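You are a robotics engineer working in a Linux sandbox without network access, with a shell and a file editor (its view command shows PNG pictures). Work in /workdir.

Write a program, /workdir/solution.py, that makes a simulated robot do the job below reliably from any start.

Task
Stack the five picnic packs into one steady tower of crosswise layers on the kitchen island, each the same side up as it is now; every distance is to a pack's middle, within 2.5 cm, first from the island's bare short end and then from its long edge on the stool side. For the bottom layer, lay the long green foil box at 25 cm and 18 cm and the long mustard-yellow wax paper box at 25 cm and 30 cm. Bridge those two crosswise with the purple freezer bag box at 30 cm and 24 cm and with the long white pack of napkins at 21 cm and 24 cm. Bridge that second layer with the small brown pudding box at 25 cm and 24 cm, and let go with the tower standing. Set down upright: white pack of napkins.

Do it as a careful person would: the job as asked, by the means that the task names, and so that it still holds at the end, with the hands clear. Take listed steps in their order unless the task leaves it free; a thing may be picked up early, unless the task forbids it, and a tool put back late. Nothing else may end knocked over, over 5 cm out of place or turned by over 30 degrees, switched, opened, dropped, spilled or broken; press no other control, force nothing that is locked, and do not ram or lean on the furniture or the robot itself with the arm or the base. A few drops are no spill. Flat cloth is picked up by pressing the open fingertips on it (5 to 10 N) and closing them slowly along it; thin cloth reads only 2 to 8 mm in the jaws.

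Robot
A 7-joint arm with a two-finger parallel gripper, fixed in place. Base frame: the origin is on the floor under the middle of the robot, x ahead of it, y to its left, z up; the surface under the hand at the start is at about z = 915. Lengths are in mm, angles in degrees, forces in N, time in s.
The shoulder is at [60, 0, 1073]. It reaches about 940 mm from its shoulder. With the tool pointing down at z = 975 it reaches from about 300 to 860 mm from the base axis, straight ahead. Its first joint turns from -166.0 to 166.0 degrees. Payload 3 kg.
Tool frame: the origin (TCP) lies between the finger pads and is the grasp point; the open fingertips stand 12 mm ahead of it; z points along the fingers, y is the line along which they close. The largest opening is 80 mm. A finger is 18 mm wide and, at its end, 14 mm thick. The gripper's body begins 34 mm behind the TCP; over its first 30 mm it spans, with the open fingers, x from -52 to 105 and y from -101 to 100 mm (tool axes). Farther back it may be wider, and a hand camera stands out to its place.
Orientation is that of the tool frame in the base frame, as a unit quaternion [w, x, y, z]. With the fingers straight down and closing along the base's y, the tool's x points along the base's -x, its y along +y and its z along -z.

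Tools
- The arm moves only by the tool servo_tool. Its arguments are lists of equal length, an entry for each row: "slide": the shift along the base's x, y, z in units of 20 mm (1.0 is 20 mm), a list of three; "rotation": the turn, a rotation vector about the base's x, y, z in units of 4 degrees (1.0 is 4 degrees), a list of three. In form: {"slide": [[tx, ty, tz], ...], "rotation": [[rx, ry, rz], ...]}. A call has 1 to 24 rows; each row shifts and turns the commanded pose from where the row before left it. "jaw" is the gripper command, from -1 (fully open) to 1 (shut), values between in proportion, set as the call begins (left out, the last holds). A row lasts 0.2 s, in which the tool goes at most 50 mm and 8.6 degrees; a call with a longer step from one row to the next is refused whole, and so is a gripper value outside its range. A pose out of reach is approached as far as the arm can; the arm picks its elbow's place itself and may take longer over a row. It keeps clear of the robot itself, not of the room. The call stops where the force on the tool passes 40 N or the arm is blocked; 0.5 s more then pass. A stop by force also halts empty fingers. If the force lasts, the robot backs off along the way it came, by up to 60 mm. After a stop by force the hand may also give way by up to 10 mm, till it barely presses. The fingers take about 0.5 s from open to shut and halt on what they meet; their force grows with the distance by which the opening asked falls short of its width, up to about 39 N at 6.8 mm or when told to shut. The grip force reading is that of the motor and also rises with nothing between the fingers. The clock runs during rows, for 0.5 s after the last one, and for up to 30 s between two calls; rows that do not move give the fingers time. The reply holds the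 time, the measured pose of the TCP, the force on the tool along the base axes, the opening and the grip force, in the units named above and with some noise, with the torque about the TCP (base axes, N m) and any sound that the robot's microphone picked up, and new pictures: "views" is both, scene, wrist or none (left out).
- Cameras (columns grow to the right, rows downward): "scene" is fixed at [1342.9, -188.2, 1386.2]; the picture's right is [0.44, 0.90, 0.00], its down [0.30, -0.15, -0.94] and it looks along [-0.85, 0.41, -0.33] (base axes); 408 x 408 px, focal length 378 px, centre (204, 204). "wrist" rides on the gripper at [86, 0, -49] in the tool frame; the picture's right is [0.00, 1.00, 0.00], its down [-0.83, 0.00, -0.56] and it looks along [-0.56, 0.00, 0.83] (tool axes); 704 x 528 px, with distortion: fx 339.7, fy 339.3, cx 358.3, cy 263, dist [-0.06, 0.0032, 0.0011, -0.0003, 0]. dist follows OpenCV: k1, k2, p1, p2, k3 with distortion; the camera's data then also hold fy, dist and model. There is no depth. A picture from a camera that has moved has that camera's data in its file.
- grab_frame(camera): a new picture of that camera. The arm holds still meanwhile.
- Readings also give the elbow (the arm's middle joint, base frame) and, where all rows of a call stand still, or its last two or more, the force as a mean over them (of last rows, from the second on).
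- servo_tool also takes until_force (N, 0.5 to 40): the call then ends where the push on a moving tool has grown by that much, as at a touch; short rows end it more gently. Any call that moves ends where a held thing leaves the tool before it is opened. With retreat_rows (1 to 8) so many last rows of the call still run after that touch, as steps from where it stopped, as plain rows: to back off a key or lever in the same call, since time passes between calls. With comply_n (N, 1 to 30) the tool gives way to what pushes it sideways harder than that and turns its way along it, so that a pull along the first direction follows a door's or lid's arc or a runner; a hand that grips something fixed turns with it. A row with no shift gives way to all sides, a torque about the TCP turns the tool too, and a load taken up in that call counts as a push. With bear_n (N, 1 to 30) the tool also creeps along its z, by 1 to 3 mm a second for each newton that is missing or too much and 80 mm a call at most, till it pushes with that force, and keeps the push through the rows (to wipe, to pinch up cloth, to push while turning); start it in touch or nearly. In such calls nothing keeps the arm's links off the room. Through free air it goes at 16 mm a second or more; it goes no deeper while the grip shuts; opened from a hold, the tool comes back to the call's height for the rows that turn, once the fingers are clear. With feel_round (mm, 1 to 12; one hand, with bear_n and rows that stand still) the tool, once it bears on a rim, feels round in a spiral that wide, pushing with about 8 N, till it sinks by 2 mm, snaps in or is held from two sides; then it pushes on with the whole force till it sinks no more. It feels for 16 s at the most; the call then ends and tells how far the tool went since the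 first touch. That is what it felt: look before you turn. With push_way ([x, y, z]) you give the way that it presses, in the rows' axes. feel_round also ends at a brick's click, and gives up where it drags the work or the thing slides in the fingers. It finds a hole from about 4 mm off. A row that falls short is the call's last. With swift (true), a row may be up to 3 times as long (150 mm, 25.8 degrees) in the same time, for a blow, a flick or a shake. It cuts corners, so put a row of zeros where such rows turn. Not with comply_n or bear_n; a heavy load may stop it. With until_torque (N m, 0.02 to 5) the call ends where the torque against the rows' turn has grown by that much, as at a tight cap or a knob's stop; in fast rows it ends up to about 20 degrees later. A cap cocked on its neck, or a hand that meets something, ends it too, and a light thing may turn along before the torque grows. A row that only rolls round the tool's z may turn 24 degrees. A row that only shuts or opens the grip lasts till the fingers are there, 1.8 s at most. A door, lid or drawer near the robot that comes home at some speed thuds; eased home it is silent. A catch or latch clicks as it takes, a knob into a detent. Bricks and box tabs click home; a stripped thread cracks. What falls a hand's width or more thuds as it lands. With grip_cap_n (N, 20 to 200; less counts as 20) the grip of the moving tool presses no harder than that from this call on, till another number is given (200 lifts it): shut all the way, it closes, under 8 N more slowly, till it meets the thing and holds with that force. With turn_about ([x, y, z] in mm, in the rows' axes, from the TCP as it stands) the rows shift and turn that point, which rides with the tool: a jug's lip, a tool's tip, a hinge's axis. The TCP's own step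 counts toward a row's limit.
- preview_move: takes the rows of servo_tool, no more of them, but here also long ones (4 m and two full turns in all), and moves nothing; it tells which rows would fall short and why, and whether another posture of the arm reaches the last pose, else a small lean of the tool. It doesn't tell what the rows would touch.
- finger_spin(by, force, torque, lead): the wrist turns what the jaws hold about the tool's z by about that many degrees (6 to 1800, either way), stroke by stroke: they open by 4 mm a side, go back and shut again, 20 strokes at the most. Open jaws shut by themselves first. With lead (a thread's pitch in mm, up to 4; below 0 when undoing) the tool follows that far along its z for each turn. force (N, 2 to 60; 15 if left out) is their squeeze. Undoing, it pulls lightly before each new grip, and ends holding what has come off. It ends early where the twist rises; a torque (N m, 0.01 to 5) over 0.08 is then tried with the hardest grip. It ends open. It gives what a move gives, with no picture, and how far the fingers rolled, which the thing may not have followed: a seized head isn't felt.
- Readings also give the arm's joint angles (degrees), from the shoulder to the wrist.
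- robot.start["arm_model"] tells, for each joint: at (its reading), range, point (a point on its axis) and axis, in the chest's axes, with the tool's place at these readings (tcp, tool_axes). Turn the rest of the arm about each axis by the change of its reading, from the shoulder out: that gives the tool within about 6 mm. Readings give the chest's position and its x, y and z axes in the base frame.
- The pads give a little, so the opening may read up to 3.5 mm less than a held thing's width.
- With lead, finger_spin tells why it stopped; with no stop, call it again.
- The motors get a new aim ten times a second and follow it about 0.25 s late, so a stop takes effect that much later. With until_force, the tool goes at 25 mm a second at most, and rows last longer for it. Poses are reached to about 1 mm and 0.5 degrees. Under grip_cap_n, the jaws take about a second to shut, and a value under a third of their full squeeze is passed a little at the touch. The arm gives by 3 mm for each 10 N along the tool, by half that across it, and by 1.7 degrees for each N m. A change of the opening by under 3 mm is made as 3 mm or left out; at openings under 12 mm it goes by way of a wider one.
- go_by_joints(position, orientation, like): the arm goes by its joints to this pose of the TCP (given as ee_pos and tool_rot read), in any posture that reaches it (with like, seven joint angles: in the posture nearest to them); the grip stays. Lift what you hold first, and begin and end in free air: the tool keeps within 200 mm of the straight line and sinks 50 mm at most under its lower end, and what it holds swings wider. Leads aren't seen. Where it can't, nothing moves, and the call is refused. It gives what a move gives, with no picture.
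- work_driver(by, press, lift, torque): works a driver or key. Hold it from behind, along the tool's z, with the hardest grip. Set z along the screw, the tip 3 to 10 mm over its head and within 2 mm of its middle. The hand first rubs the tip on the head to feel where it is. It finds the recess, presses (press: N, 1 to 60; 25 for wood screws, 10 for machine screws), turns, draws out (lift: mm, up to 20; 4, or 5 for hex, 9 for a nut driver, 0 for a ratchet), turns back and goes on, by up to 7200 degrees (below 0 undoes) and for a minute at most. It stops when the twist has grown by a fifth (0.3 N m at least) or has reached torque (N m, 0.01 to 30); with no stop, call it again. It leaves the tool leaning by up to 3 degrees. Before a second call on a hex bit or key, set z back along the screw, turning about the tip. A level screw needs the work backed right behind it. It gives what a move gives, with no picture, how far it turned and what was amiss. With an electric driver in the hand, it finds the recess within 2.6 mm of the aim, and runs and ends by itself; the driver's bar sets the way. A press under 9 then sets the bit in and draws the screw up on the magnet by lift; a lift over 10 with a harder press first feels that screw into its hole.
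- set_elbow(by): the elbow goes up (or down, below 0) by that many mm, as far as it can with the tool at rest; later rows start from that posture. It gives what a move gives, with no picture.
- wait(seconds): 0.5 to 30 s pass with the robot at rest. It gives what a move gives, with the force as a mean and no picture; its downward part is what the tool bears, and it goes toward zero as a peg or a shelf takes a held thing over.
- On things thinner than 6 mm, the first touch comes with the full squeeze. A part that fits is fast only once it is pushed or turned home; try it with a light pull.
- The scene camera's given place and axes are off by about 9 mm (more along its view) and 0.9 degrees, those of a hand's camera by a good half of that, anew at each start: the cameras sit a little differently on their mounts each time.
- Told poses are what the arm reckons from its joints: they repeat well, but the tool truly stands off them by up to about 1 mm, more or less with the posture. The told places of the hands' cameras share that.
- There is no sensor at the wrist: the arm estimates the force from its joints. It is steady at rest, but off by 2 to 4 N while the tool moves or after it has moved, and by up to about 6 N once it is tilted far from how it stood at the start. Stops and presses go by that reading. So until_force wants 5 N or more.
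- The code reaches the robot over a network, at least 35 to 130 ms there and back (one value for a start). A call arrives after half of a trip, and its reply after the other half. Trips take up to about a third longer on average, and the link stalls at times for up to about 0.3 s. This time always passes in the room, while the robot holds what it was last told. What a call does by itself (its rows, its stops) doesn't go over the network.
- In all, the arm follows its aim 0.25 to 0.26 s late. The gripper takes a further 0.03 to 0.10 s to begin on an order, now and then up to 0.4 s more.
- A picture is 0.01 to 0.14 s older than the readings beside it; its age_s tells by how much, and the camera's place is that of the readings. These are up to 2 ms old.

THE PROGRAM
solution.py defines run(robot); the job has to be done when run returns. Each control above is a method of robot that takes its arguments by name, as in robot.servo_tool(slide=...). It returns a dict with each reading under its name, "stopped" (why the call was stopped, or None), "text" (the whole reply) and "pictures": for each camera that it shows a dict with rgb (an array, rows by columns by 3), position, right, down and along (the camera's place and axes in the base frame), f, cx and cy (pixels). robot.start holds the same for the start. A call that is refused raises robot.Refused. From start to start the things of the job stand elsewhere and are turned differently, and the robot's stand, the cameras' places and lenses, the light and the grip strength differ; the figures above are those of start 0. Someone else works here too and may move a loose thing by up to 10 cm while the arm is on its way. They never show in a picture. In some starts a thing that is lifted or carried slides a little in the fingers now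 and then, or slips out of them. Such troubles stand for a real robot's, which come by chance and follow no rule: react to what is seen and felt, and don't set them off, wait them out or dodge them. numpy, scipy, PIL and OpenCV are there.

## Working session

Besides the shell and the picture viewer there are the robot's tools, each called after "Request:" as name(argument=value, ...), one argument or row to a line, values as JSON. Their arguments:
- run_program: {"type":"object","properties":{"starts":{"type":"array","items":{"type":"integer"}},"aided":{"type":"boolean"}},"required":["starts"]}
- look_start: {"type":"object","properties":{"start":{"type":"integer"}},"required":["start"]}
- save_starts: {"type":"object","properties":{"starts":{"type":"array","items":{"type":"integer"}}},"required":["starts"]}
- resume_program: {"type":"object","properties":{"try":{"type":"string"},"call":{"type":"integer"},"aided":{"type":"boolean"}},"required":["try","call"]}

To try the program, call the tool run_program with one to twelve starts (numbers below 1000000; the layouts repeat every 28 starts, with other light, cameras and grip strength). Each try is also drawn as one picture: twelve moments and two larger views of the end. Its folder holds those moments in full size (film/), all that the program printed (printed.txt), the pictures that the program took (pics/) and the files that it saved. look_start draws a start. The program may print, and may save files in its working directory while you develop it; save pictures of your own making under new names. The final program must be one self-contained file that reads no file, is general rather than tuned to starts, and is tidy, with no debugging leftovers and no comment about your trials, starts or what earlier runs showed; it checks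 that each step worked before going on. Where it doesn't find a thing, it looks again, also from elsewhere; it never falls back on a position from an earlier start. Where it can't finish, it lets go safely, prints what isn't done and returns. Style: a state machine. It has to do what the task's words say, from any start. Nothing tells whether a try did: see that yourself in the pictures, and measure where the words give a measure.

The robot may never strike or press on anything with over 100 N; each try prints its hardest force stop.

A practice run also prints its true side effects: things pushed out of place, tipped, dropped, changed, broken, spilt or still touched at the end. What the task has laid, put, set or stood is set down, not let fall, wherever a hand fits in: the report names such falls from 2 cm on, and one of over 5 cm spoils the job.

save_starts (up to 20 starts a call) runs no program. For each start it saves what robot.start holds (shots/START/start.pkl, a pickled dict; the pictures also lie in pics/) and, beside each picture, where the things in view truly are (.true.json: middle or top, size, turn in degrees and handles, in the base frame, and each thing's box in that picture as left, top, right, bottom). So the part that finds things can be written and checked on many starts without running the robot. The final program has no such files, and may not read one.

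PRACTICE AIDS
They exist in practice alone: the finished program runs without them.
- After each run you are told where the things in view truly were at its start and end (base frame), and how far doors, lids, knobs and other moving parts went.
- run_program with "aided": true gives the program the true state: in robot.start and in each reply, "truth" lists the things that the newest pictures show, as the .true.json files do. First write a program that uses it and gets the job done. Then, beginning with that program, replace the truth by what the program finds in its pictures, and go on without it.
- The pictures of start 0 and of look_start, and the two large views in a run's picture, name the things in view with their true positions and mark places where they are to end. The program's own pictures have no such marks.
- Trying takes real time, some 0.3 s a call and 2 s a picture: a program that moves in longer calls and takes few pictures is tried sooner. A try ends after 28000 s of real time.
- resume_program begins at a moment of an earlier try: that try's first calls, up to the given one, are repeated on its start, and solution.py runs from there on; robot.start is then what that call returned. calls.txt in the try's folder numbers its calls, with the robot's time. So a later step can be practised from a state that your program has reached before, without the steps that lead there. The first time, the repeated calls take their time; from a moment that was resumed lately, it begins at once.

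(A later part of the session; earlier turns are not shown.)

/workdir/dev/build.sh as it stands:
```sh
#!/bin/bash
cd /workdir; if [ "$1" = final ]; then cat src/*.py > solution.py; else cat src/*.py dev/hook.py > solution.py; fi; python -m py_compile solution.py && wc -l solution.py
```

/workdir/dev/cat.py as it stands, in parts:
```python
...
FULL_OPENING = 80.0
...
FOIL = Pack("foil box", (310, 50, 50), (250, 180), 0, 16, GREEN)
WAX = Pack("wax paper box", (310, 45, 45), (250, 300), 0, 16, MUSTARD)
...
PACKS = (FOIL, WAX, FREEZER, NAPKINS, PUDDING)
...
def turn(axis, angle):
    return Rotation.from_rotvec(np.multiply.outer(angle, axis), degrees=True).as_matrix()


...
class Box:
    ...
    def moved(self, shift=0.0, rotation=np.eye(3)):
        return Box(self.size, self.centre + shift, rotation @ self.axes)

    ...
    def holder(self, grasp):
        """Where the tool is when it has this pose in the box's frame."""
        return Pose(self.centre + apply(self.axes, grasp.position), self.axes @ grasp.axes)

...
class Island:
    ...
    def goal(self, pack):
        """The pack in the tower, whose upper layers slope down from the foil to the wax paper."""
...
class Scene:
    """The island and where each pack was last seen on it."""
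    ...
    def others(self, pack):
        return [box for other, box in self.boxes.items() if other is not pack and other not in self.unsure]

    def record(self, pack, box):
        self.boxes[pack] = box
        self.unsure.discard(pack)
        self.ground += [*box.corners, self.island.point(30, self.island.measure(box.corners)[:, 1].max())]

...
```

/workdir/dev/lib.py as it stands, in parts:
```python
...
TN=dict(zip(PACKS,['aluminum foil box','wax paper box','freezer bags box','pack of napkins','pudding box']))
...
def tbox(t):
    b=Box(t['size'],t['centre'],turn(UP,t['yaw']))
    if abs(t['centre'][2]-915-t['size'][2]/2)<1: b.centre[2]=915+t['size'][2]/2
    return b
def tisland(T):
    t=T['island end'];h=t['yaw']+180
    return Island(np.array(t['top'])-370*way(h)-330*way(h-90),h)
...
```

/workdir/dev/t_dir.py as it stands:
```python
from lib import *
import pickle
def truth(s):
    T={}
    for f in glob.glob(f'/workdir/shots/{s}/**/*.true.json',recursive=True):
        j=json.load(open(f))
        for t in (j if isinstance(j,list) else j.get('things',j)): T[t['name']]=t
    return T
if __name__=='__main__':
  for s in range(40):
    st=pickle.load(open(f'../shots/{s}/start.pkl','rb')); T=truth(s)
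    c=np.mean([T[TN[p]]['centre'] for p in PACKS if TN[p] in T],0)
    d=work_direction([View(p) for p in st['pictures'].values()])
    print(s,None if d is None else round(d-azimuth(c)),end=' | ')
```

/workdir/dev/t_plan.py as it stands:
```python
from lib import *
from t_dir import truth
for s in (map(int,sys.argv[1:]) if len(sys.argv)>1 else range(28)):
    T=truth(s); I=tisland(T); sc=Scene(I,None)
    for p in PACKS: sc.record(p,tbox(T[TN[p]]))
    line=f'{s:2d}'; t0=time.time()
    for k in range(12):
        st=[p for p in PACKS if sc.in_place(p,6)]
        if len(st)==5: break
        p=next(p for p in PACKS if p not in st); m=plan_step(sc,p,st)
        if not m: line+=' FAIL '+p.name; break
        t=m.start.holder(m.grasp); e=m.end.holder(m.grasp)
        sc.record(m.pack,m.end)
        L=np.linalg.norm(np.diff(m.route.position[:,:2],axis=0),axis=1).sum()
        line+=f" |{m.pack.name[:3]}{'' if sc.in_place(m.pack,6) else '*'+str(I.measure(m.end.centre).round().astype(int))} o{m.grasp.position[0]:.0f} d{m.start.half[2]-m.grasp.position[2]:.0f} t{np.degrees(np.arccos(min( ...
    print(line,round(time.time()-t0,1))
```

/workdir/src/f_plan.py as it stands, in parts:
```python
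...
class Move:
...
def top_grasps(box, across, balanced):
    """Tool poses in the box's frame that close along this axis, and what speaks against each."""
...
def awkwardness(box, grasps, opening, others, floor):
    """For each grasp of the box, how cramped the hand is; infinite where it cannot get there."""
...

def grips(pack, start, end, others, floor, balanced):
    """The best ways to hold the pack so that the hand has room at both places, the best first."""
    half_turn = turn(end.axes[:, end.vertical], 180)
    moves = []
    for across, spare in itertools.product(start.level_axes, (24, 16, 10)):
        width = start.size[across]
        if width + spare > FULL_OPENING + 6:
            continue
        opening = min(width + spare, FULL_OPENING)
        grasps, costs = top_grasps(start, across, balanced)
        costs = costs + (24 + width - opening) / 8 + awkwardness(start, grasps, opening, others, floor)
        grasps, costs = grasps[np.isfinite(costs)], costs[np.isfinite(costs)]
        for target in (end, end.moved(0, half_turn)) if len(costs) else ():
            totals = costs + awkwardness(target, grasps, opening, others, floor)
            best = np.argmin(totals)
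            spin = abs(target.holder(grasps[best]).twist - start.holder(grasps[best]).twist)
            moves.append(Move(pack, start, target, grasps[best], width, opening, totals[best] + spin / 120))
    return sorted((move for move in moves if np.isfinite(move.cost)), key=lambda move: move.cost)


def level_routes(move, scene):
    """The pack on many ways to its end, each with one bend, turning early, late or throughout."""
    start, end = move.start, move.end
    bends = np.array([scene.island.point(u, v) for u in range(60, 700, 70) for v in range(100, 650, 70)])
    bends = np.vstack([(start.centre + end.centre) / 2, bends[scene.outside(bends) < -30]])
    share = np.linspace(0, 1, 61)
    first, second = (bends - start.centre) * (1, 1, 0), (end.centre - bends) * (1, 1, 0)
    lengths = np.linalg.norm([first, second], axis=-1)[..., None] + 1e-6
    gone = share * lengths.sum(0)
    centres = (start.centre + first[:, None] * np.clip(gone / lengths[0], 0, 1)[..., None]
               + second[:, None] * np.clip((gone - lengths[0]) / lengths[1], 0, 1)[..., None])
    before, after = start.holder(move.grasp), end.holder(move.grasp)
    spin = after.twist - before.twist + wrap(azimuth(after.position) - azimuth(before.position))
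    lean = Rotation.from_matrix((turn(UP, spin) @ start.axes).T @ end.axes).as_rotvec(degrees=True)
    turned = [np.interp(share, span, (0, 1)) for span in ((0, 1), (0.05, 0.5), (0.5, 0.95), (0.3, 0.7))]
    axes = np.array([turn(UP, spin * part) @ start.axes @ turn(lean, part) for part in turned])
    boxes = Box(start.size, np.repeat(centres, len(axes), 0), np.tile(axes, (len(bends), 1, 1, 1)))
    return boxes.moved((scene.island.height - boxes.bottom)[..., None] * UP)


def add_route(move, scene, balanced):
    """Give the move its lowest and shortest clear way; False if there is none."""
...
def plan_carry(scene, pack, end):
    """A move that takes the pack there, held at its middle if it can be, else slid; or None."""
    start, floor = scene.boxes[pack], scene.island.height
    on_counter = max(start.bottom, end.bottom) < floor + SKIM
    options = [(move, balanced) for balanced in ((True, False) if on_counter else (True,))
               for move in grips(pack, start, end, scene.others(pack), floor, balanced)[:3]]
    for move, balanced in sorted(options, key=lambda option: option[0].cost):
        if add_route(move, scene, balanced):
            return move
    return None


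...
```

```bash
cd /workdir && python - <<'EOF'
s=open('src/f_plan.py').read()
a=s.index("def grips("); b=s.index("def level_routes")
s=s[:a]+'''def grips(pack, start, end, others, floor, balanced):
    """Ways to hold the pack with room for the hand at both places: the best on either half of it."""
    targets = end, end.moved(0, turn(end.axes[:, end.vertical], 180))
    moves = {}
    for across, spare in itertools.product(start.level_axes, (24, 16, 10)):
        width = start.size[across]
        if width + spare > FULL_OPENING + 6:
            continue
        opening = min(width + spare, FULL_OPENING)
        grasps, costs = top_grasps(start, across, balanced)
        costs = costs + (24 + width - opening) / 8 + awkwardness(start, grasps, opening, others, floor)
        grasps, costs = grasps[np.isfinite(costs)], costs[np.isfinite(costs)]
        for target in targets if len(costs) else ():
            spin = np.abs(target.holder(grasps).twist - start.holder(grasps).twist)
            totals = costs + awkwardness(target, grasps, opening, others, floor) + spin / 120
            for index in np.flatnonzero(np.isfinite(totals)):
                kind = target, not balanced and grasps.position[index, 3 - across - start.vertical] > 0
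                if kind not in moves or totals[index] < moves[kind].cost:
                    moves[kind] = Move(pack, start, target, grasps[index], width, opening, totals[index])
    return list(moves.values())


'''+s[b:]
s=s.replace("floor, balanced)[:3]]","floor, balanced)]")
open('src/f_plan.py','w').write(s)
EOF
cd dev && timeout 550 python t_plan.py 12 18 20 27; python - <<'EOF'
from lib import *
from t_dir import truth
T=truth(18); I=tisland(T); sc=Scene(I,None)
for p in PACKS: sc.record(p,tbox(T[TN[p]]))
sc.record(FOIL,I.goal(FOIL))
for m in grips(WAX,sc.boxes[WAX],I.goal(WAX),sc.others(WAX),915,False):
    print(m.grasp.position,m.cost,add_route(m,sc,False),add_route(m,sc,True),m.route.position[::6,2])
EOF
```

```text
12 |foi o0 d24 t0 s24 w-1>5 h10 |wax o0 d19 t0 s24 w9>20 h22 |fre*[480 480] o-48 d24 t0 s24 w-63>-66 h10 |fre o0 d24 t0 s24 w117>102 h90 |pac o0 d24 t0 s16 w38>104 h91 |pud o0 d24 t0 s24 w-64>13 h165 2.0
18 |foi o0 d24 t0 s24 w4>14 h10 |wax o128 d-1 t0 s24 w21>35 h10 |fre*[540 420] o-88 d24 t10 s24 w-67>-71 h10 |fre o-24 d19 t15 s24 w114>106 h91 |pac o0 d24 t0 s16 w43>112 h91 |pud o0 d24 t0 s24 w-60>21 h165 1.8
20 |foi o0 d24 t0 s24 w10>15 h10 |wax o0 d19 t0 s24 w17>30 h25 |fre*[540 450] o-88 d24 t0 s24 w-64>-67 h10 |fre o0 d24 t0 s24 w-61>-70 h90 |pac o0 d24 t0 s16 w53>115 h91 |pud o0 d24 t0 s24 w-57>23 h165 2.0
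27 |foi o0 d24 t0 s24 w1>7 h10 |wax o24 d19 t0 s24 w12>23 h25 |fre o-16 d14 t15 s24 w117>102 h91 |pac o0 d24 t0 s16 w48>106 h108 |pud o0 d24 t0 s24 w-56>15 h165 1.2
[-16.    0.   23.5] 9.075133970380445 False True [973.89 973.89 973.89 971.   973.89 975.83 989.44 971.   971.   971.   971.  ]
[128.    0.   23.5] 13.907887524303982 True True [971. 971. 971. 971. 971. 971. 971. 971. 971. 971. 971.]
```

```bash
cd /workdir && dev/build.sh
```

```text
1292 solution.py
```

Request:
run_program(
  starts=[0,15,18,20],
  aided=true,
)

```text
start 0: the program ran to its end; ended at 286 s after 139 calls; force stops 0; side effects: none; picture: runs/010_start0/film.png
truly, at the start (base frame, mm): aluminum foil box middle [573.0, 502.0, 940.0], turned -135.0 degrees; island end top [573.0, 219.0, 915.0], turned -135.0 degrees; wax paper box middle [690.0, 403.0, 937.0], turned -135.0 degrees; freezer bags box middle [817.0, 178.0, 952.0], turned -45.0 degrees; pack of napkins middle [664.0, -74.0, 952.0], turned -135.0 degrees; pudding box middle [686.0, 171.0, 951.0], turned -45.0 degrees; lid middle [933.0, -71.0, 1158.0], turned -135.0 degrees; bread roll middle [758.0, -235.0, 962.0]
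truly, at the end (base frame, mm): aluminum foil box middle [381.0, 244.0, 940.0], turned -135.0 degrees; island end top [573.0, 219.0, 915.0], turned -135.0 degrees; wax paper box middle [468.0, 160.0, 937.0], turned -135.0 degrees; freezer bags box middle [460.0, 236.0, 1001.0], turned -45.0 degrees; pack of napkins middle [397.0, 171.0, 1001.0], turned -45.0 degrees; pudding box middle [424.0, 201.0, 1074.0], turned 45.0 degrees
The tower stands.
t 286.1 {'survey': 1, 'inspect': 8, 'plan': 7, 'approach': 7, 'grip': 6, 'carry': 6, 'set_down': 6, 'check': 6, 'search': 1, 'review': 1}

start 15: the program ran to its end; ended at 275 s after 140 calls; force stops 0; side effects: none; picture: runs/010_start15/film.png
truly, at the start (base frame, mm): aluminum foil box middle [760.0, -50.0, 940.0], turned -180.0 degrees; island end top [560.0, -250.0, 915.0], turned -180.0 degrees; wax paper box middle [770.0, -187.0, 937.0], turned -180.0 degrees; freezer bags box middle [690.0, -438.0, 952.0], turned -90.0 degrees; pack of napkins middle [442.0, -470.0, 952.0], turned -180.0 degrees; pudding box middle [550.0, -388.0, 951.0], turned -90.0 degrees
truly, at the end (base frame, mm): aluminum foil box middle [443.0, -94.0, 940.0], turned -180.0 degrees; island end top [560.0, -250.0, 915.0], turned -180.0 degrees; wax paper box middle [445.0, -214.0, 937.0], turned -180.0 degrees; freezer bags box middle [495.0, -157.0, 1001.0], turned -90.0 degrees; pack of napkins middle [405.0, -158.0, 1001.0], turned -90.0 degrees; pudding box middle [444.0, -155.0, 1075.0], turned 0.0 degrees
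The tower stands.
t 275.2 {'survey': 1, 'inspect': 8, 'plan': 7, 'approach': 7, 'search': 1, 'grip': 6, 'carry': 6, 'set_down': 6, 'check': 6, 'review': 1}

start 18: the program ran to its end; ended at 573 s after 331 calls; force stops 0; side effects: none; picture: runs/010_start18/film.png
truly, at the start (base frame, mm): aluminum foil box middle [643.0, 502.0, 940.0], turned -135.0 degrees; island end top [643.0, 219.0, 915.0], turned -135.0 degrees; wax paper box middle [791.0, 381.0, 937.0], turned -135.0 degrees; freezer bags box middle [853.0, 230.0, 952.0], turned -45.0 degrees; pack of napkins middle [745.0, 18.0, 952.0], turned -135.0 degrees; pudding box middle [796.0, 199.0, 951.0], turned -45.0 degrees
truly, at the end (base frame, mm): aluminum foil box middle [454.0, 243.0, 940.0], turned -135.0 degrees; island end top [643.0, 219.0, 915.0], turned -135.0 degrees; wax paper box middle [539.0, 158.0, 937.0], turned -135.0 degrees; freezer bags box middle [808.0, 302.0, 952.0], turned -44.0 degrees; pack of napkins middle [745.0, 18.0, 952.0], turned -135.0 degrees; pudding box middle [796.0, 199.0, 951.0], turned -45.0 degrees
Not in the tower: freezer bag box, pack of napkins, pudding box
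t 572.5 {'survey': 1, 'inspect': 54, 'plan': 50, 'approach': 46, 'grip': 4, 'carry': 4, 'set_down': 4, 'check': 4, 'search': 4}

start 20: the program ran to its end; ended at 466 s after 251 calls; force stops 0; side effects: none; picture: runs/010_start20/film.png
truly, at the start (base frame, mm): aluminum foil box middle [713.0, -120.0, 940.0], turned -180.0 degrees; island end top [560.0, -250.0, 915.0], turned -180.0 degrees; wax paper box middle [772.0, -221.0, 937.0], turned -180.0 degrees; freezer bags box middle [696.0, -402.0, 952.0], turned -90.0 degrees; pack of napkins middle [387.0, -435.0, 952.0], turned -180.0 degrees; pudding box middle [637.0, -376.0, 951.0], turned -90.0 degrees
truly, at the end (base frame, mm): aluminum foil box middle [444.0, -97.0, 940.0], turned -180.0 degrees; island end top [560.0, -250.0, 915.0], turned -180.0 degrees; wax paper box middle [445.0, -218.0, 937.0], turned -180.0 degrees; freezer bags box middle [696.0, -402.0, 952.0], turned -90.0 degrees; pack of napkins middle [387.0, -435.0, 952.0], turned -180.0 degrees; pudding box middle [637.0, -376.0, 951.0], turned -90.0 degrees
Not in the tower: freezer bag box, pack of napkins, pudding box
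t 466.1 {'survey': 1, 'inspect': 44, 'plan': 23, 'approach': 2, 'grip': 2, 'carry': 2, 'set_down': 2, 'check': 2, 'search': 21}
```

```bash
cd /workdir/runs && ls 010_start0; grep -v "^plan\|^carry\|^grip" 010_start0/trace.txt | cut -c1-170 | head -120
```

```text
calls.txt
film
film.png
island.json
log.json
pics
printed.txt
solution.py
trace.txt
survey 0.0 pic 0
      fit freezer 6 uv[511.3 533.8] z38 yaw-89.6 up2 moved 4.8 1.12 1.13 err[0.4 0.5 0.5]
      fit freezer 6 uv[511.5 534.1] z38 yaw-89.7 up2 moved 33.5 1.13 1.13 err[0.1 0.2 0.5]
      fit freezer 6 uv[513.7 534.1] z38 yaw-95.3 up2 moved 26.0 0.64 0.80 err[ 0.3 -2.   0.5]
      fit wax pap 6 uv[580.9 284.6] z22 yaw0.0 up2 moved 26.9 1.18 1.20 err[-0.2  0.7  0.5]
      fit wax pap 6 uv[514.3 283.9] z22 yaw3.3 up2 moved 7.8 0.63 -0.04 
      fit wax pap 6 uv[446.3 267.6] z22 yaw-11.6 up2 moved 58.0 0.17 -0.03 
      fit foil bo 6 uv[567.3 131.4] z25 yaw0.2 up2 moved 1.8 1.19 1.04 err[-1.1  1.2  0. ]
      fit foil bo 6 uv[567.8 129.8] z25 yaw1.3 up2 moved 44.6 1.01 1.02 err[-0.5  2.8  0. ]
      fit foil bo 6 uv[565.9 146.7] z25 yaw-6.7 up2 moved 45.4 0.18 0.89 
      fit pudding 6 uv[413.  445.7] z36 yaw-89.6 up2 moved 1.1 0.87 0.95 err[0.8 1.2 0. ]
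      fit pudding 6 uv[412.8 445.6] z36 yaw-89.2 up2 moved 4.6 0.87 0.94 err[0.9 1.4 0. ]
      fit pudding 6 uv[412.9 446. ] z36 yaw-89.4 up2 moved 5.6 0.87 0.94 err[0.5 1.3 0. ]
      fit pack of 6 uv[223.7 605.3] z38 yaw0.1 up2 moved 7.5 1.04 1.07 err[-1.7 -1.1  0.5]
      fit pack of 6 uv[ 95.8 682.8] z38 yaw-104.6 up2 moved 11.8 0.17 0.07 
      fit pack of 6 uv[254.2 712.5] z38 yaw-91.7 up2 moved 34.1 0.06 0.25 
   mount [-0.88  0.04  0.18 -2.34  1.53 -6.05] Island(corner=array([ 77.42279496, 193.74669632, 915.        ]), heading=np.float64(45.010861016850775))
inspect 21.3 pic 6
      fit wax pap 1 uv[580.9 284.6] z22 yaw0.0 up2 moved 0.0 1.19 1.23 err[-0.2  0.7  0.5]
      fit foil bo 1 uv[567.3 131.4] z25 yaw0.2 up2 moved 0.0 1.33 1.34 err[-1.1  1.2  0. ]
   move foil box uv[567.3 131.4] z25 yaw0.2 up2 -> uv[250. 180.] z25 yaw0.0 up2 grasp[0. 0. 1.] tilt0 twist1>8 open74.0 cost0.3 cpu0.4
approach 35.7 pic 7
      fit foil bo 1 uv[567.3 131.4] z25 yaw0.2 up2 moved 0.0 1.39 1.44 err[-1.1  1.2  0. ]
   grip 48.8 18.8 6.7
set_down 53.1 pic 8
   stop 55.8 stopped in row 10: the force on the tool changed by as much as was ask [380.8, 243.7, 940.3] [-0.1, -1.1, -3.5] 48.8 18.8
   short [-0.7  0.4  7.3] [17.7, -12.9, 20.4, 154.0, 7.0, 38.5, -12.8]
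check 59.6 pic 8
      fit foil bo 1 uv[249.1 178.2] z25 yaw-0.0 up2 moved 2.0 1.30 1.34 err[-1.  1.  0.]
inspect 63.8 pic 9
      fit wax pap 1 uv[580. 285.] z22 yaw-0.1 up2 moved 0.9 1.31 1.39 err[-1.   0.3  0.5]
      fit pudding 1 uv[413.2 445.9] z36 yaw-91.4 up2 moved 0.3 1.06 1.20 err[0.6 1.  0. ]
   move wax paper box uv[580. 285.] z22 yaw-0.1 up2 -> uv[250. 300.] z22 yaw0.0 up2 grasp[0. 0. 4.] tilt0 twist12>24 open69.0 cost1.4 cpu0.4
approach 68.3 pic 10
      fit wax pap 1 uv[580.1 284.4] z22 yaw0.3 up2 moved 0.6 1.45 1.52 err[-0.9  0.9  0.5]
   grip 44.2 15.3 6.4
set_down 86.2 pic 11
   stop 88.9 stopped in row 10: the force on the tool changed by as much as was ask [467.5, 159.6, 941.8] [-0.1, 0.9, -3.9] 44.2 14.7
   short [1.2 1.1 8.8] [4.0, -7.0, 17.6, 147.8, 3.5, 39.1, -26.4]
check 92.7 pic 11
      fit wax pap 1 uv[251.6 299.3] z22 yaw-0.3 up2 moved 1.7 1.36 1.38 err[-0.7  0.8  0.5]
      fit foil bo 1 uv[247.9 178.8] z25 yaw0.1 up2 moved 1.4 1.26 1.38 err[-2.3  0.4  0. ]
inspect 97.2 pic 12
      fit freezer 1 uv[511.5 534. ] z38 yaw-89.7 up2 moved 0.1 1.29 1.19 err[0.2 0.2 0.5]
      fit pudding 1 uv[413.3 445.6] z36 yaw-90.0 up2 moved 0.3 1.04 1.14 err[0.9 0.9 0. ]
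      fit pack of 1 uv[223.5 602.5] z38 yaw0.1 up2 moved 2.7 1.02 1.10 err[-1.8  1.6  0.5]
   move freezer bag box uv[511.5 534. ] z38 yaw-89.7 up2 -> uv[300. 240.] z86 yaw-90.0 up2 grasp[ 8.  0. 14.] tilt0 twist-58>-76 open79.0 cost2.0 cpu0.2
approach 101.8 pic 13
      fit freezer 1 uv[512.4 534.1] z38 yaw-89.6 up2 moved 1.0 0.15 0.18 
search 106.9 pic 14
      fit wax pap 3 uv[251.5 299.9] z22 yaw-0.3 up2 moved 0.7 1.20 1.28 err[-0.7  0.1  0.5]
      fit foil bo 3 uv[247.9 178.8] z25 yaw0.1 up2 moved 0.0 1.26 1.33 err[-2.3  0.4  0. ]
      fit pudding 3 uv[413.3 445.6] z36 yaw-90.0 up2 moved 0.0 0.92 0.99 err[0.8 0.9 0. ]
      fit pack of 2 uv[223.3 603.4] z38 yaw1.2 up2 moved 0.9 1.10 0.76 err[-2.   0.8  0.5]
      fit freezer 3 uv[495.4 513.3] z38 yaw-93.8 up2 moved 26.2 0.13 0.08 
      fit freezer 3 uv[572.6 535. ] z38 yaw-93.5 up2 moved 2.1 1.27 1.22 err[0.5 1.4 0.5]
      fit freezer 3 uv[572.3 534.5] z38 yaw-93.3 up2 moved 13.9 1.27 1.21 err[1.  1.7 0.5]
      fit freezer 3 uv[572.1 535.1] z38 yaw-95.5 up2 moved 17.2 1.18 1.09 err[0.4 1.8 0.5]
inspect 117.2 pic 17
      fit freezer 1 uv[572.6 535. ] z38 yaw-93.5 up2 moved 0.0 1.33 1.22 err[0.6 1.4 0.5]
      fit pudding 1 uv[413.2 445.3] z36 yaw-89.5 up2 moved 0.4 1.31 1.27 err[1.2 1.  0. ]
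      fit pack of 1 uv[223.3 603.2] z38 yaw1.1 up2 moved 0.2 1.21 1.05 err[-2.   1.   0.5]
   move freezer bag box uv[572.6 535. ] z38 yaw-93.5 up2 -> uv[540. 510.] z38 yaw-93.5 up2 grasp[80.  0. 18.] tilt15 twist-69>-70 open79.0 cost8.6 cpu0.6
approach 122.4 pic 18
      fit freezer 1 uv[573.  535.1] z38 yaw-93.8 up2 moved 0.4 1.40 1.19 err[0.4 1.  0.5]
   grip 54.0 15.5 6.2
set_down 137.5 pic 19
   stop 140.2 stopped in row 11: the force on the tool changed by as much as was ask [767.2, 275.3, 971.6] [0.8, 0.2, -0.9] 54.0 15.0
   short [0.3 0.3 8.6] [24.3, 41.7, 0.0, 73.2, -16.6, 61.6, 80.2]
check 144.0 pic 19
      fit freezer 1 uv[539.2 510. ] z38 yaw-93.0 up2 moved 0.8 1.33 1.10 err[0.8 1.6 0.5]
      fit pudding 1 uv[414.  445.7] z36 yaw-90.4 up2 moved 0.9 1.23 1.16 err[0.8 0.2 0. ]
      fit pack of 1 uv[223.3 600.5] z38 yaw-0.9 up2 moved 2.7 1.12 0.96 err[-2.1  3.7  0.5]
inspect 149.4 pic 20
      fit freezer 1 uv[539.1 510. ] z38 yaw-93.0 up2 moved 0.0 1.33 1.09 err[0.8 1.6 0.5]
      fit pudding 1 uv[413.9 445.8] z36 yaw-90.3 up2 moved 0.1 1.21 1.12 err[0.7 0.2 0. ]
      fit pack of 1 uv[223.4 599.8] z38 yaw-1.5 up2 moved 0.7 1.12 0.94 err[-2.1  4.3  0.5]
   move freezer bag box uv[539.1 510. ] z38 yaw-93.0 up2 -> uv[300. 240.] z86 yaw-90.0 up2 grasp[ 8.  0. 14.] tilt5 twist116>104 open79.0 cost3.0 cpu0.2
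approach 152.6 pic 21
      fit freezer 1 uv[539.4 511.4] z38 yaw-93.4 up2 moved 1.4 1.51 1.19 err[-0.6  1.3  0.5]
   grip 54.0 15.3 6.1
set_down 174.6 pic 22
   stop 180.8 stopped in row 14: the force on the tool changed by as much as was ask [453.8, 241.2, 1015.7] [0.4, 0.8, -3.6] 54.0 15.3
   short [-0.2 -0.3  8.9] [0.1, -12.6, 31.6, 139.5, 5.3, 51.1, -107.3]
check 184.8 pic 22
      fit freezer 1 uv[298.9 239. ] z86 yaw-89.7 up2 moved 1.5 1.39 1.31 err[ 1.   0.8 -0. ]
      fit wax pap 1 uv[251.6 299.6] z22 yaw-0.1 up2 moved 0.4 1.13 1.24 err[-0.7  0.5  0.5]
      fit foil bo 1 uv[247.9 178.8] z25 yaw0.1 up2 moved 0.0 1.17 1.29 err[-2.3  0.4  0. ]
      fit pudding 1 uv[413.8 446.3] z36 yaw-89.5 up2 moved 0.5 0.56 1.01 err[0.2 0.4 0. ]
inspect 191.0 pic 23
      fit wax pap 1 uv[250.5 299.6] z22 yaw-0.1 up2 moved 1.0 1.35 1.40 err[-1.7  0.5  0.5]
      fit pudding 1 uv[412.4 445.7] z36 yaw-90.3 up2 moved 1.5 1.03 0.95 err[0.7 1.8 0. ]
      fit pack of 1 uv[225.8 603.6] z38 yaw0.2 up2 moved 4.6 1.37 1.11 err[0.5 0.5 0.5]
   move pack of napkins uv[225.8 603.6] z38 yaw0.2 up2 -> uv[210. 240.] z86 yaw-90.0 up2 grasp[ 0.  0. 14.] tilt0 twist52>108 open46.0 cost3.2 cpu0.2
approach 196.8 pic 24
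      fit pack of 1 uv[219.7 603.6] z38 yaw0.0 up2 moved 6.1 1.38 1.37 err[-5.6  0.6  0.5]
   grip 35.2 15.1 7.8
set_down 218.6 pic 25
   stop 225.1 stopped in row 14: the force on the tool changed by as much as was ask [396.7, 171.6, 1014.6] [0.4, -0.4, -1.8] 35.2 15.1
   short [ 0.7 -0.6  8.1] [-20.0, -35.4, 45.3, 151.8, 30.9, 59.7, -132.7]
check 228.9 pic 25
      fit freezer 1 uv[298.9 240.1] z86 yaw-89.7 up2 moved 1.2 1.23 1.21 err[ 0.6  1.5 -0. ]
      fit wax pap 1 uv[250.7 300.4] z22 yaw-0.1 up2 moved 0.9 1.14 1.25 err[-1.5 -0.3  0.5]
      fit foil bo 1 uv[248.8 178.8] z25 yaw0.1 up2 moved 0.9 1.12 1.25 err[-1.4  0.4  0. ]
      fit pack of 1 uv[208.4 242.9] z86 yaw-89.9 up2 moved 3.3 1.26 1.15 err[-0.8  1.5  0. ]
inspect 235.5 pic 26
      fit freezer 1 uv[299.2 240.1] z86 yaw-89.9 up2 moved 0.3 -- 1.49 
      fit wax pap 1 uv[250.7 300.4] z22 yaw-0.1 up2 moved 0.0 1.29 1.35 err[-1.5 -0.3  0.5]
      fit foil bo 1 uv[248.8 179. ] z25 yaw0.2 up2 moved 0.2 1.18 1.26 err[-1.4  0.2  0. ]
      fit pudding 1 uv[412.9 445.6] z36 yaw-89.3 up2 moved 0.6 0.95 0.98 err[0.9 1.2 0. ]
   move pudding box uv[412.9 445.6] z36 yaw-89.3 up2 -> uv[250. 240.] z160 yaw-0.0 up2 grasp[ 0.  0. 12.] tilt0 twist-60>16 open54.0 cost1.3 cpu0.2
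approach 240.3 pic 27
      fit pudding 1 uv[413.4 445.6] z36 yaw-90.1 up2 moved 0.5 1.27 1.13 err[0.9 0.8 0. ]
   grip 29.0 10.3 6.0
set_down 262.1 pic 28
   stop 268.5 stopped in row 14: the force on the tool changed by as much as was ask [424.3, 200.1, 1086.6] [0.5, -1.0, -0.3] 29.0 10.8
   short [ 0.  -0.4  8.1] [-85.4, 46.1, 123.6, 138.0, -35.7, 75.0, 13.7]
check 272.3 pic 28
      fit freezer 1 uv[298.9 240.2] z86 yaw-89.7 up2 moved 0.0 1.32 1.20 err[ 0.5  1.4 -0. ]
      fit wax pap 1 uv[250.7 300.4] z22 yaw-0.1 up2 moved 0.0 1.16 1.25 err[-1.6 -0.3  0.5]
```

```bash
cd /workdir/runs && grep -n -A14 "move freezer" 010_start18/trace.txt | cut -c1-170 | sed -n 1,75p; echo ======; tail -22 010_start20/trace.txt | cut -c1-150
```

```text
103:   move freezer bag box uv[521.5 473.4] z38 yaw-89.8 up2 -> uv[540. 390.] z38 yaw-89.8 up2 grasp[88.  0. 14.] tilt10 twist-66>-72 open79.0 cost7.8 cpu0.5
104-approach 175.0 pic 24
105-      fit freezer 1 uv[522. 476.] z38 yaw-90.3 up2 moved 2.7 1.41 1.32 err[-3.2 -1.7  0.5]
106-grip 180.9 pic 25
107-   grip 54.1 17.9 6.2
108-carry 188.0 pic 25
109-set_down 191.0 pic 25
110-   stop 194.0 stopped in row 12: the force on the tool changed by as much as was ask [745.0, 363.9, 966.3] [0.5, -0.4, 1.2] 54.1 17.9
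111-   short [-0.2 -0.1  8.3] [26.4, 47.8, 6.0, 62.8, -15.2, 67.5, 80.1]
112-check 197.8 pic 25
113-      fit freezer 1 uv[541.5 390.9] z38 yaw-88.9 up2 moved 1.7 1.06 1.24 err[-0.7 -1.6  0.5]
114-      fit wax pap 1 uv[250.5 301. ] z22 yaw0.2 up2 moved 1.5 1.29 1.41 err[ 2.2 -0.9  0.5]
115-      fit pudding 1 uv[460.1 454.8] z36 yaw-90.0 up2 moved 0.2 0.71 0.82 err[-0.7 -1.9  0. ]
116-inspect 203.1 pic 26
117-      fit freezer 1 uv[541.5 390.9] z38 yaw-89.0 up2 moved 0.0 1.05 1.25 err[-0.7 -1.6  0.5]
--
121:   move freezer bag box uv[541.5 390.9] z38 yaw-89.0 up2 -> uv[300. 240.] z86 yaw-90.0 up2 grasp[16.  0. 24.] tilt15 twist113>107 open79.0 cost6.7 cpu0.2
122-approach 206.4 pic 27
123-   short [-45.2 -41.7 126. ] [17.7, 50.6, 17.4, 26.9, -14.3, 104.0, -33.3]
124-inspect 210.1 pic 27
125-      fit freezer 1 uv[541.3 390.3] z38 yaw-89.1 up2 moved 0.6 1.07 1.25 err[-0.1 -1.5  0.5]
126-      fit wax pap 1 uv[249.7 301. ] z22 yaw0.2 up2 moved 0.8 1.39 1.39 err[ 1.4 -0.8  0.5]
127-      fit pudding 1 uv[460.1 454.8] z36 yaw-90.0 up2 moved 0.0 0.70 0.88 err[-0.7 -1.9  0. ]
128-plan 214.4 pic 28
129:   move freezer bag box uv[541.3 390.3] z38 yaw-89.1 up2 -> uv[300. 240.] z86 yaw-90.0 up2 grasp[16.  0. 24.] tilt15 twist113>107 open79.0 cost6.7 cpu0.2
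130-approach 214.4 pic 28
131-   short [-44.8 -41.2 119.4] [19.3, 52.3, 14.0, 24.4, -12.5, 105.2, -37.3]
132-inspect 218.2 pic 28
133-      fit freezer 1 uv[541.4 390.3] z38 yaw-89.1 up2 moved 0.0 1.07 1.24 err[-0.1 -1.5  0.5]
134-      fit wax pap 1 uv[249.7 300.8] z22 yaw0.2 up2 moved 0.2 1.29 1.40 err[ 1.4 -0.6  0.5]
135-      fit pudding 1 uv[460.1 454.8] z36 yaw-90.0 up2 moved 0.1 0.71 0.80 err[-0.7 -1.9  0. ]
136-plan 222.3 pic 29
137:   move freezer bag box uv[541.4 390.3] z38 yaw-89.1 up2 -> uv[300. 240.] z86 yaw-90.0 up2 grasp[16.  0. 24.] tilt15 twist113>107 open79.0 cost6.7 cpu0.2
138-approach 222.3 pic 29
139-   short [-44.7 -41.  119.3] [20.1, 50.8, 10.2, 26.9, -9.2, 103.9, -37.9]
140-inspect 226.2 pic 29
141-      fit freezer 1 uv[541.3 390.3] z38 yaw-89.1 up2 moved 0.0 1.05 1.23 err[-0.1 -1.5  0.5]
142-      fit wax pap 1 uv[250.5 300.8] z22 yaw0.2 up2 moved 0.8 1.43 1.40 err[ 2.2 -0.6  0.5]
143-      fit pudding 1 uv[460.1 454.7] z36 yaw-90.1 up2 moved 0.0 0.74 0.80 err[-0.6 -1.9  0. ]
144-plan 230.3 pic 30
145:   move freezer bag box uv[541.3 390.3] z38 yaw-89.1 up2 -> uv[300. 240.] z86 yaw-90.0 up2 grasp[16.  0. 24.] tilt15 twist113>107 open79.0 cost6.7 cpu0.2
146-approach 230.3 pic 30
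147-   short [-44.7 -40.4 119.9] [20.2, 52.0, 11.0, 24.6, -9.9, 104.8, -37.8]
148-inspect 234.1 pic 30
149-      fit freezer 1 uv[541.4 390.9] z38 yaw-89.1 up2 moved 0.6 1.06 1.25 err[-0.7 -1.5  0.5]
150-      fit wax pap 1 uv[250.5 301.5] z22 yaw0.4 up2 moved 0.7 1.35 1.42 err[ 2.1 -1.3  0.5]
151-      fit pudding 1 uv[460.1 454.8] z36 yaw-90.0 up2 moved 0.0 0.71 0.84 err[-0.7 -1.9  0. ]
152-plan 238.2 pic 31
153:   move freezer bag box uv[541.4 390.9] z38 yaw-89.1 up2 -> uv[300. 240.] z86 yaw-90.0 up2 grasp[16.  0. 24.] tilt15 twist113>107 open79.0 cost6.7 cpu0.2
154-approach 238.2 pic 31
155-   short [-45.3 -41.3 119.9] [20.3, 52.1, 10.3, 24.3, -9.4, 105.1, -38.1]
156-inspect 242.1 pic 31
157-      fit freezer 1 uv[541.4 390.1] z38 yaw-89.1 up2 moved 0.8 1.05 1.24 err[ 0.1 -1.5  0.5]
158-      fit wax pap 1 uv[249.7 301. ] z22 yaw0.4 up2 moved 1.0 -- 1.41 
159-      fit pudding 1 uv[460.1 454.7] z36 yaw-90.1 up2 moved 0.0 0.70 0.81 err[-0.6 -1.9  0. ]
160-plan 246.2 pic 32
161:   move freezer bag box uv[541.4 390.1] z38 yaw-89.1 up2 -> uv[300. 240.] z86 yaw-90.0 up2 grasp[16.  0. 24.] tilt15 twist113>107 open79.0 cost6.7 cpu0.2
162-approach 246.2 pic 32
163-   short [-44.9 -41.7 119. ] [20.6, 51.3, 9.0, 25.8, -8.4, 104.5, -37.9]
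164-inspect 250.0 pic 32
165-      fit freezer 1 uv[541.4 390.1] z38 yaw-89.1 up2 moved 0.0 1.07 1.25 err[ 0.1 -1.6  0.5]
166-      fit wax pap 1 uv[250.5 301.5] z22 yaw0.4 up2 moved 0.0 -- 1.43 
167-      fit pudding 1 uv[460.1 454.7] z36 yaw-90.1 up2 moved 0.0 0.68 0.85 err[-0.6 -1.9  0. ]
168-plan 254.1 pic 33
169:   move freezer bag box uv[541.4 390.1] z38 yaw-89.1 up2 -> uv[300. 240.] z86 yaw-90.0 up2 grasp[16.  0. 24.] tilt15 twist113>107 open79.0 cost6.7 cpu0.2
170-approach 254.1 pic 33
171-   short [-45.1 -41.2 120.1] [22.4, 52.1, 3.1, 24.0, -3.7, 105.1, -39.1]
172-inspect 257.9 pic 33
173-      fit freezer 1 uv[541.4 390.1] z38 yaw-89.1 up2 moved 0.0 1.07 1.26 err[ 0.1 -1.6  0.5]
174-      fit wax pap 1 uv[250.5 302.2] z22 yaw0.6 up2 moved 0.7 -- 1.42 
175-      fit pudding 1 uv[460.1 454.8] z36 yaw-90.1 up2 moved 0.1 0.72 0.84 err[-0.7 -1.9  0. ]
176-plan 262.2 pic 34
177:   move freezer bag box uv[541.4 390.1] z38 yaw-89.1 up2 -> uv[300. 240.] z86 yaw-90.0 up2 grasp[16.  0. 24.] tilt15 twist113>107 open79.0 cost6.7 cpu0.2
178-approach 262.2 pic 34
179-   short [-44.7 -40.9 120.2] [22.8, 53.6, 1.4, 21.2, -2.1, 106.1, -39.2]
======
      fit pack of 3 uv[194.5 689.9] z38 yaw17.5 up2 moved 4.3 0.08 0.19 
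inspect 440.8 pic 88
      fit freezer 1 uv[502.2 484.4] z38 yaw-89.8 up2 moved 0.1 1.30 1.13 err[0.8 0.9 0.5]
      fit wax pap 1 uv[251.2 299.6] z22 yaw-0.0 up2 moved 0.3 -- 1.30 
      fit pudding 1 uv[443.5 458.5] z36 yaw-90.0 up2 moved 1.1 0.92 0.97 err[0.7 0.6 0. ]
      fit pack of 1 uv[192.  511.2] z38 yaw-3.7 up2 moved 6.9 0.26 0.92 
plan 446.2 pic 89
inspect 446.2 pic 89
search 446.2 pic 89
      fit wax pap 2 uv[251.  299.8] z22 yaw-0.1 up2 moved 0.1 1.31 1.31 err[-1.2  1.3  0.5]
      fit pudding 1 uv[442.2 458. ] z36 yaw-88.2 up2 moved 1.4 0.98 1.04 err[1.3 1.9 0. ]
      fit pack of 3 uv[195.4 517.2] z38 yaw-0.0 up2 moved 0.0 1.19 0.91 err[1.3 0.8 0.5]
      fit pack of 3 uv[195.7 517.9] z38 yaw-0.0 up2 moved 1.8 1.16 0.87 err[1.6 0.1 0.5]
      fit pack of 3 uv[187.1 690. ] z38 yaw-49.6 up2 moved 20.0 0.10 0.04 
      fit pack of 3 uv[205.  686.1] z38 yaw12.7 up2 moved 14.0 0.09 0.15 
inspect 458.8 pic 92
      fit freezer 1 uv[502.2 484.4] z38 yaw-89.9 up2 moved 0.0 1.30 1.15 err[0.9 0.9 0.5]
      fit pudding 1 uv[443.7 458. ] z36 yaw-90.2 up2 moved 1.5 0.92 0.96 err[1.2 0.4 0. ]
      fit pack of 1 uv[192.1 513.3] z38 yaw-2.4 up2 moved 5.2 0.29 0.86 
plan 464.2 pic 93
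inspect 464.2 pic 93
give_up 464.2 pic 93
```

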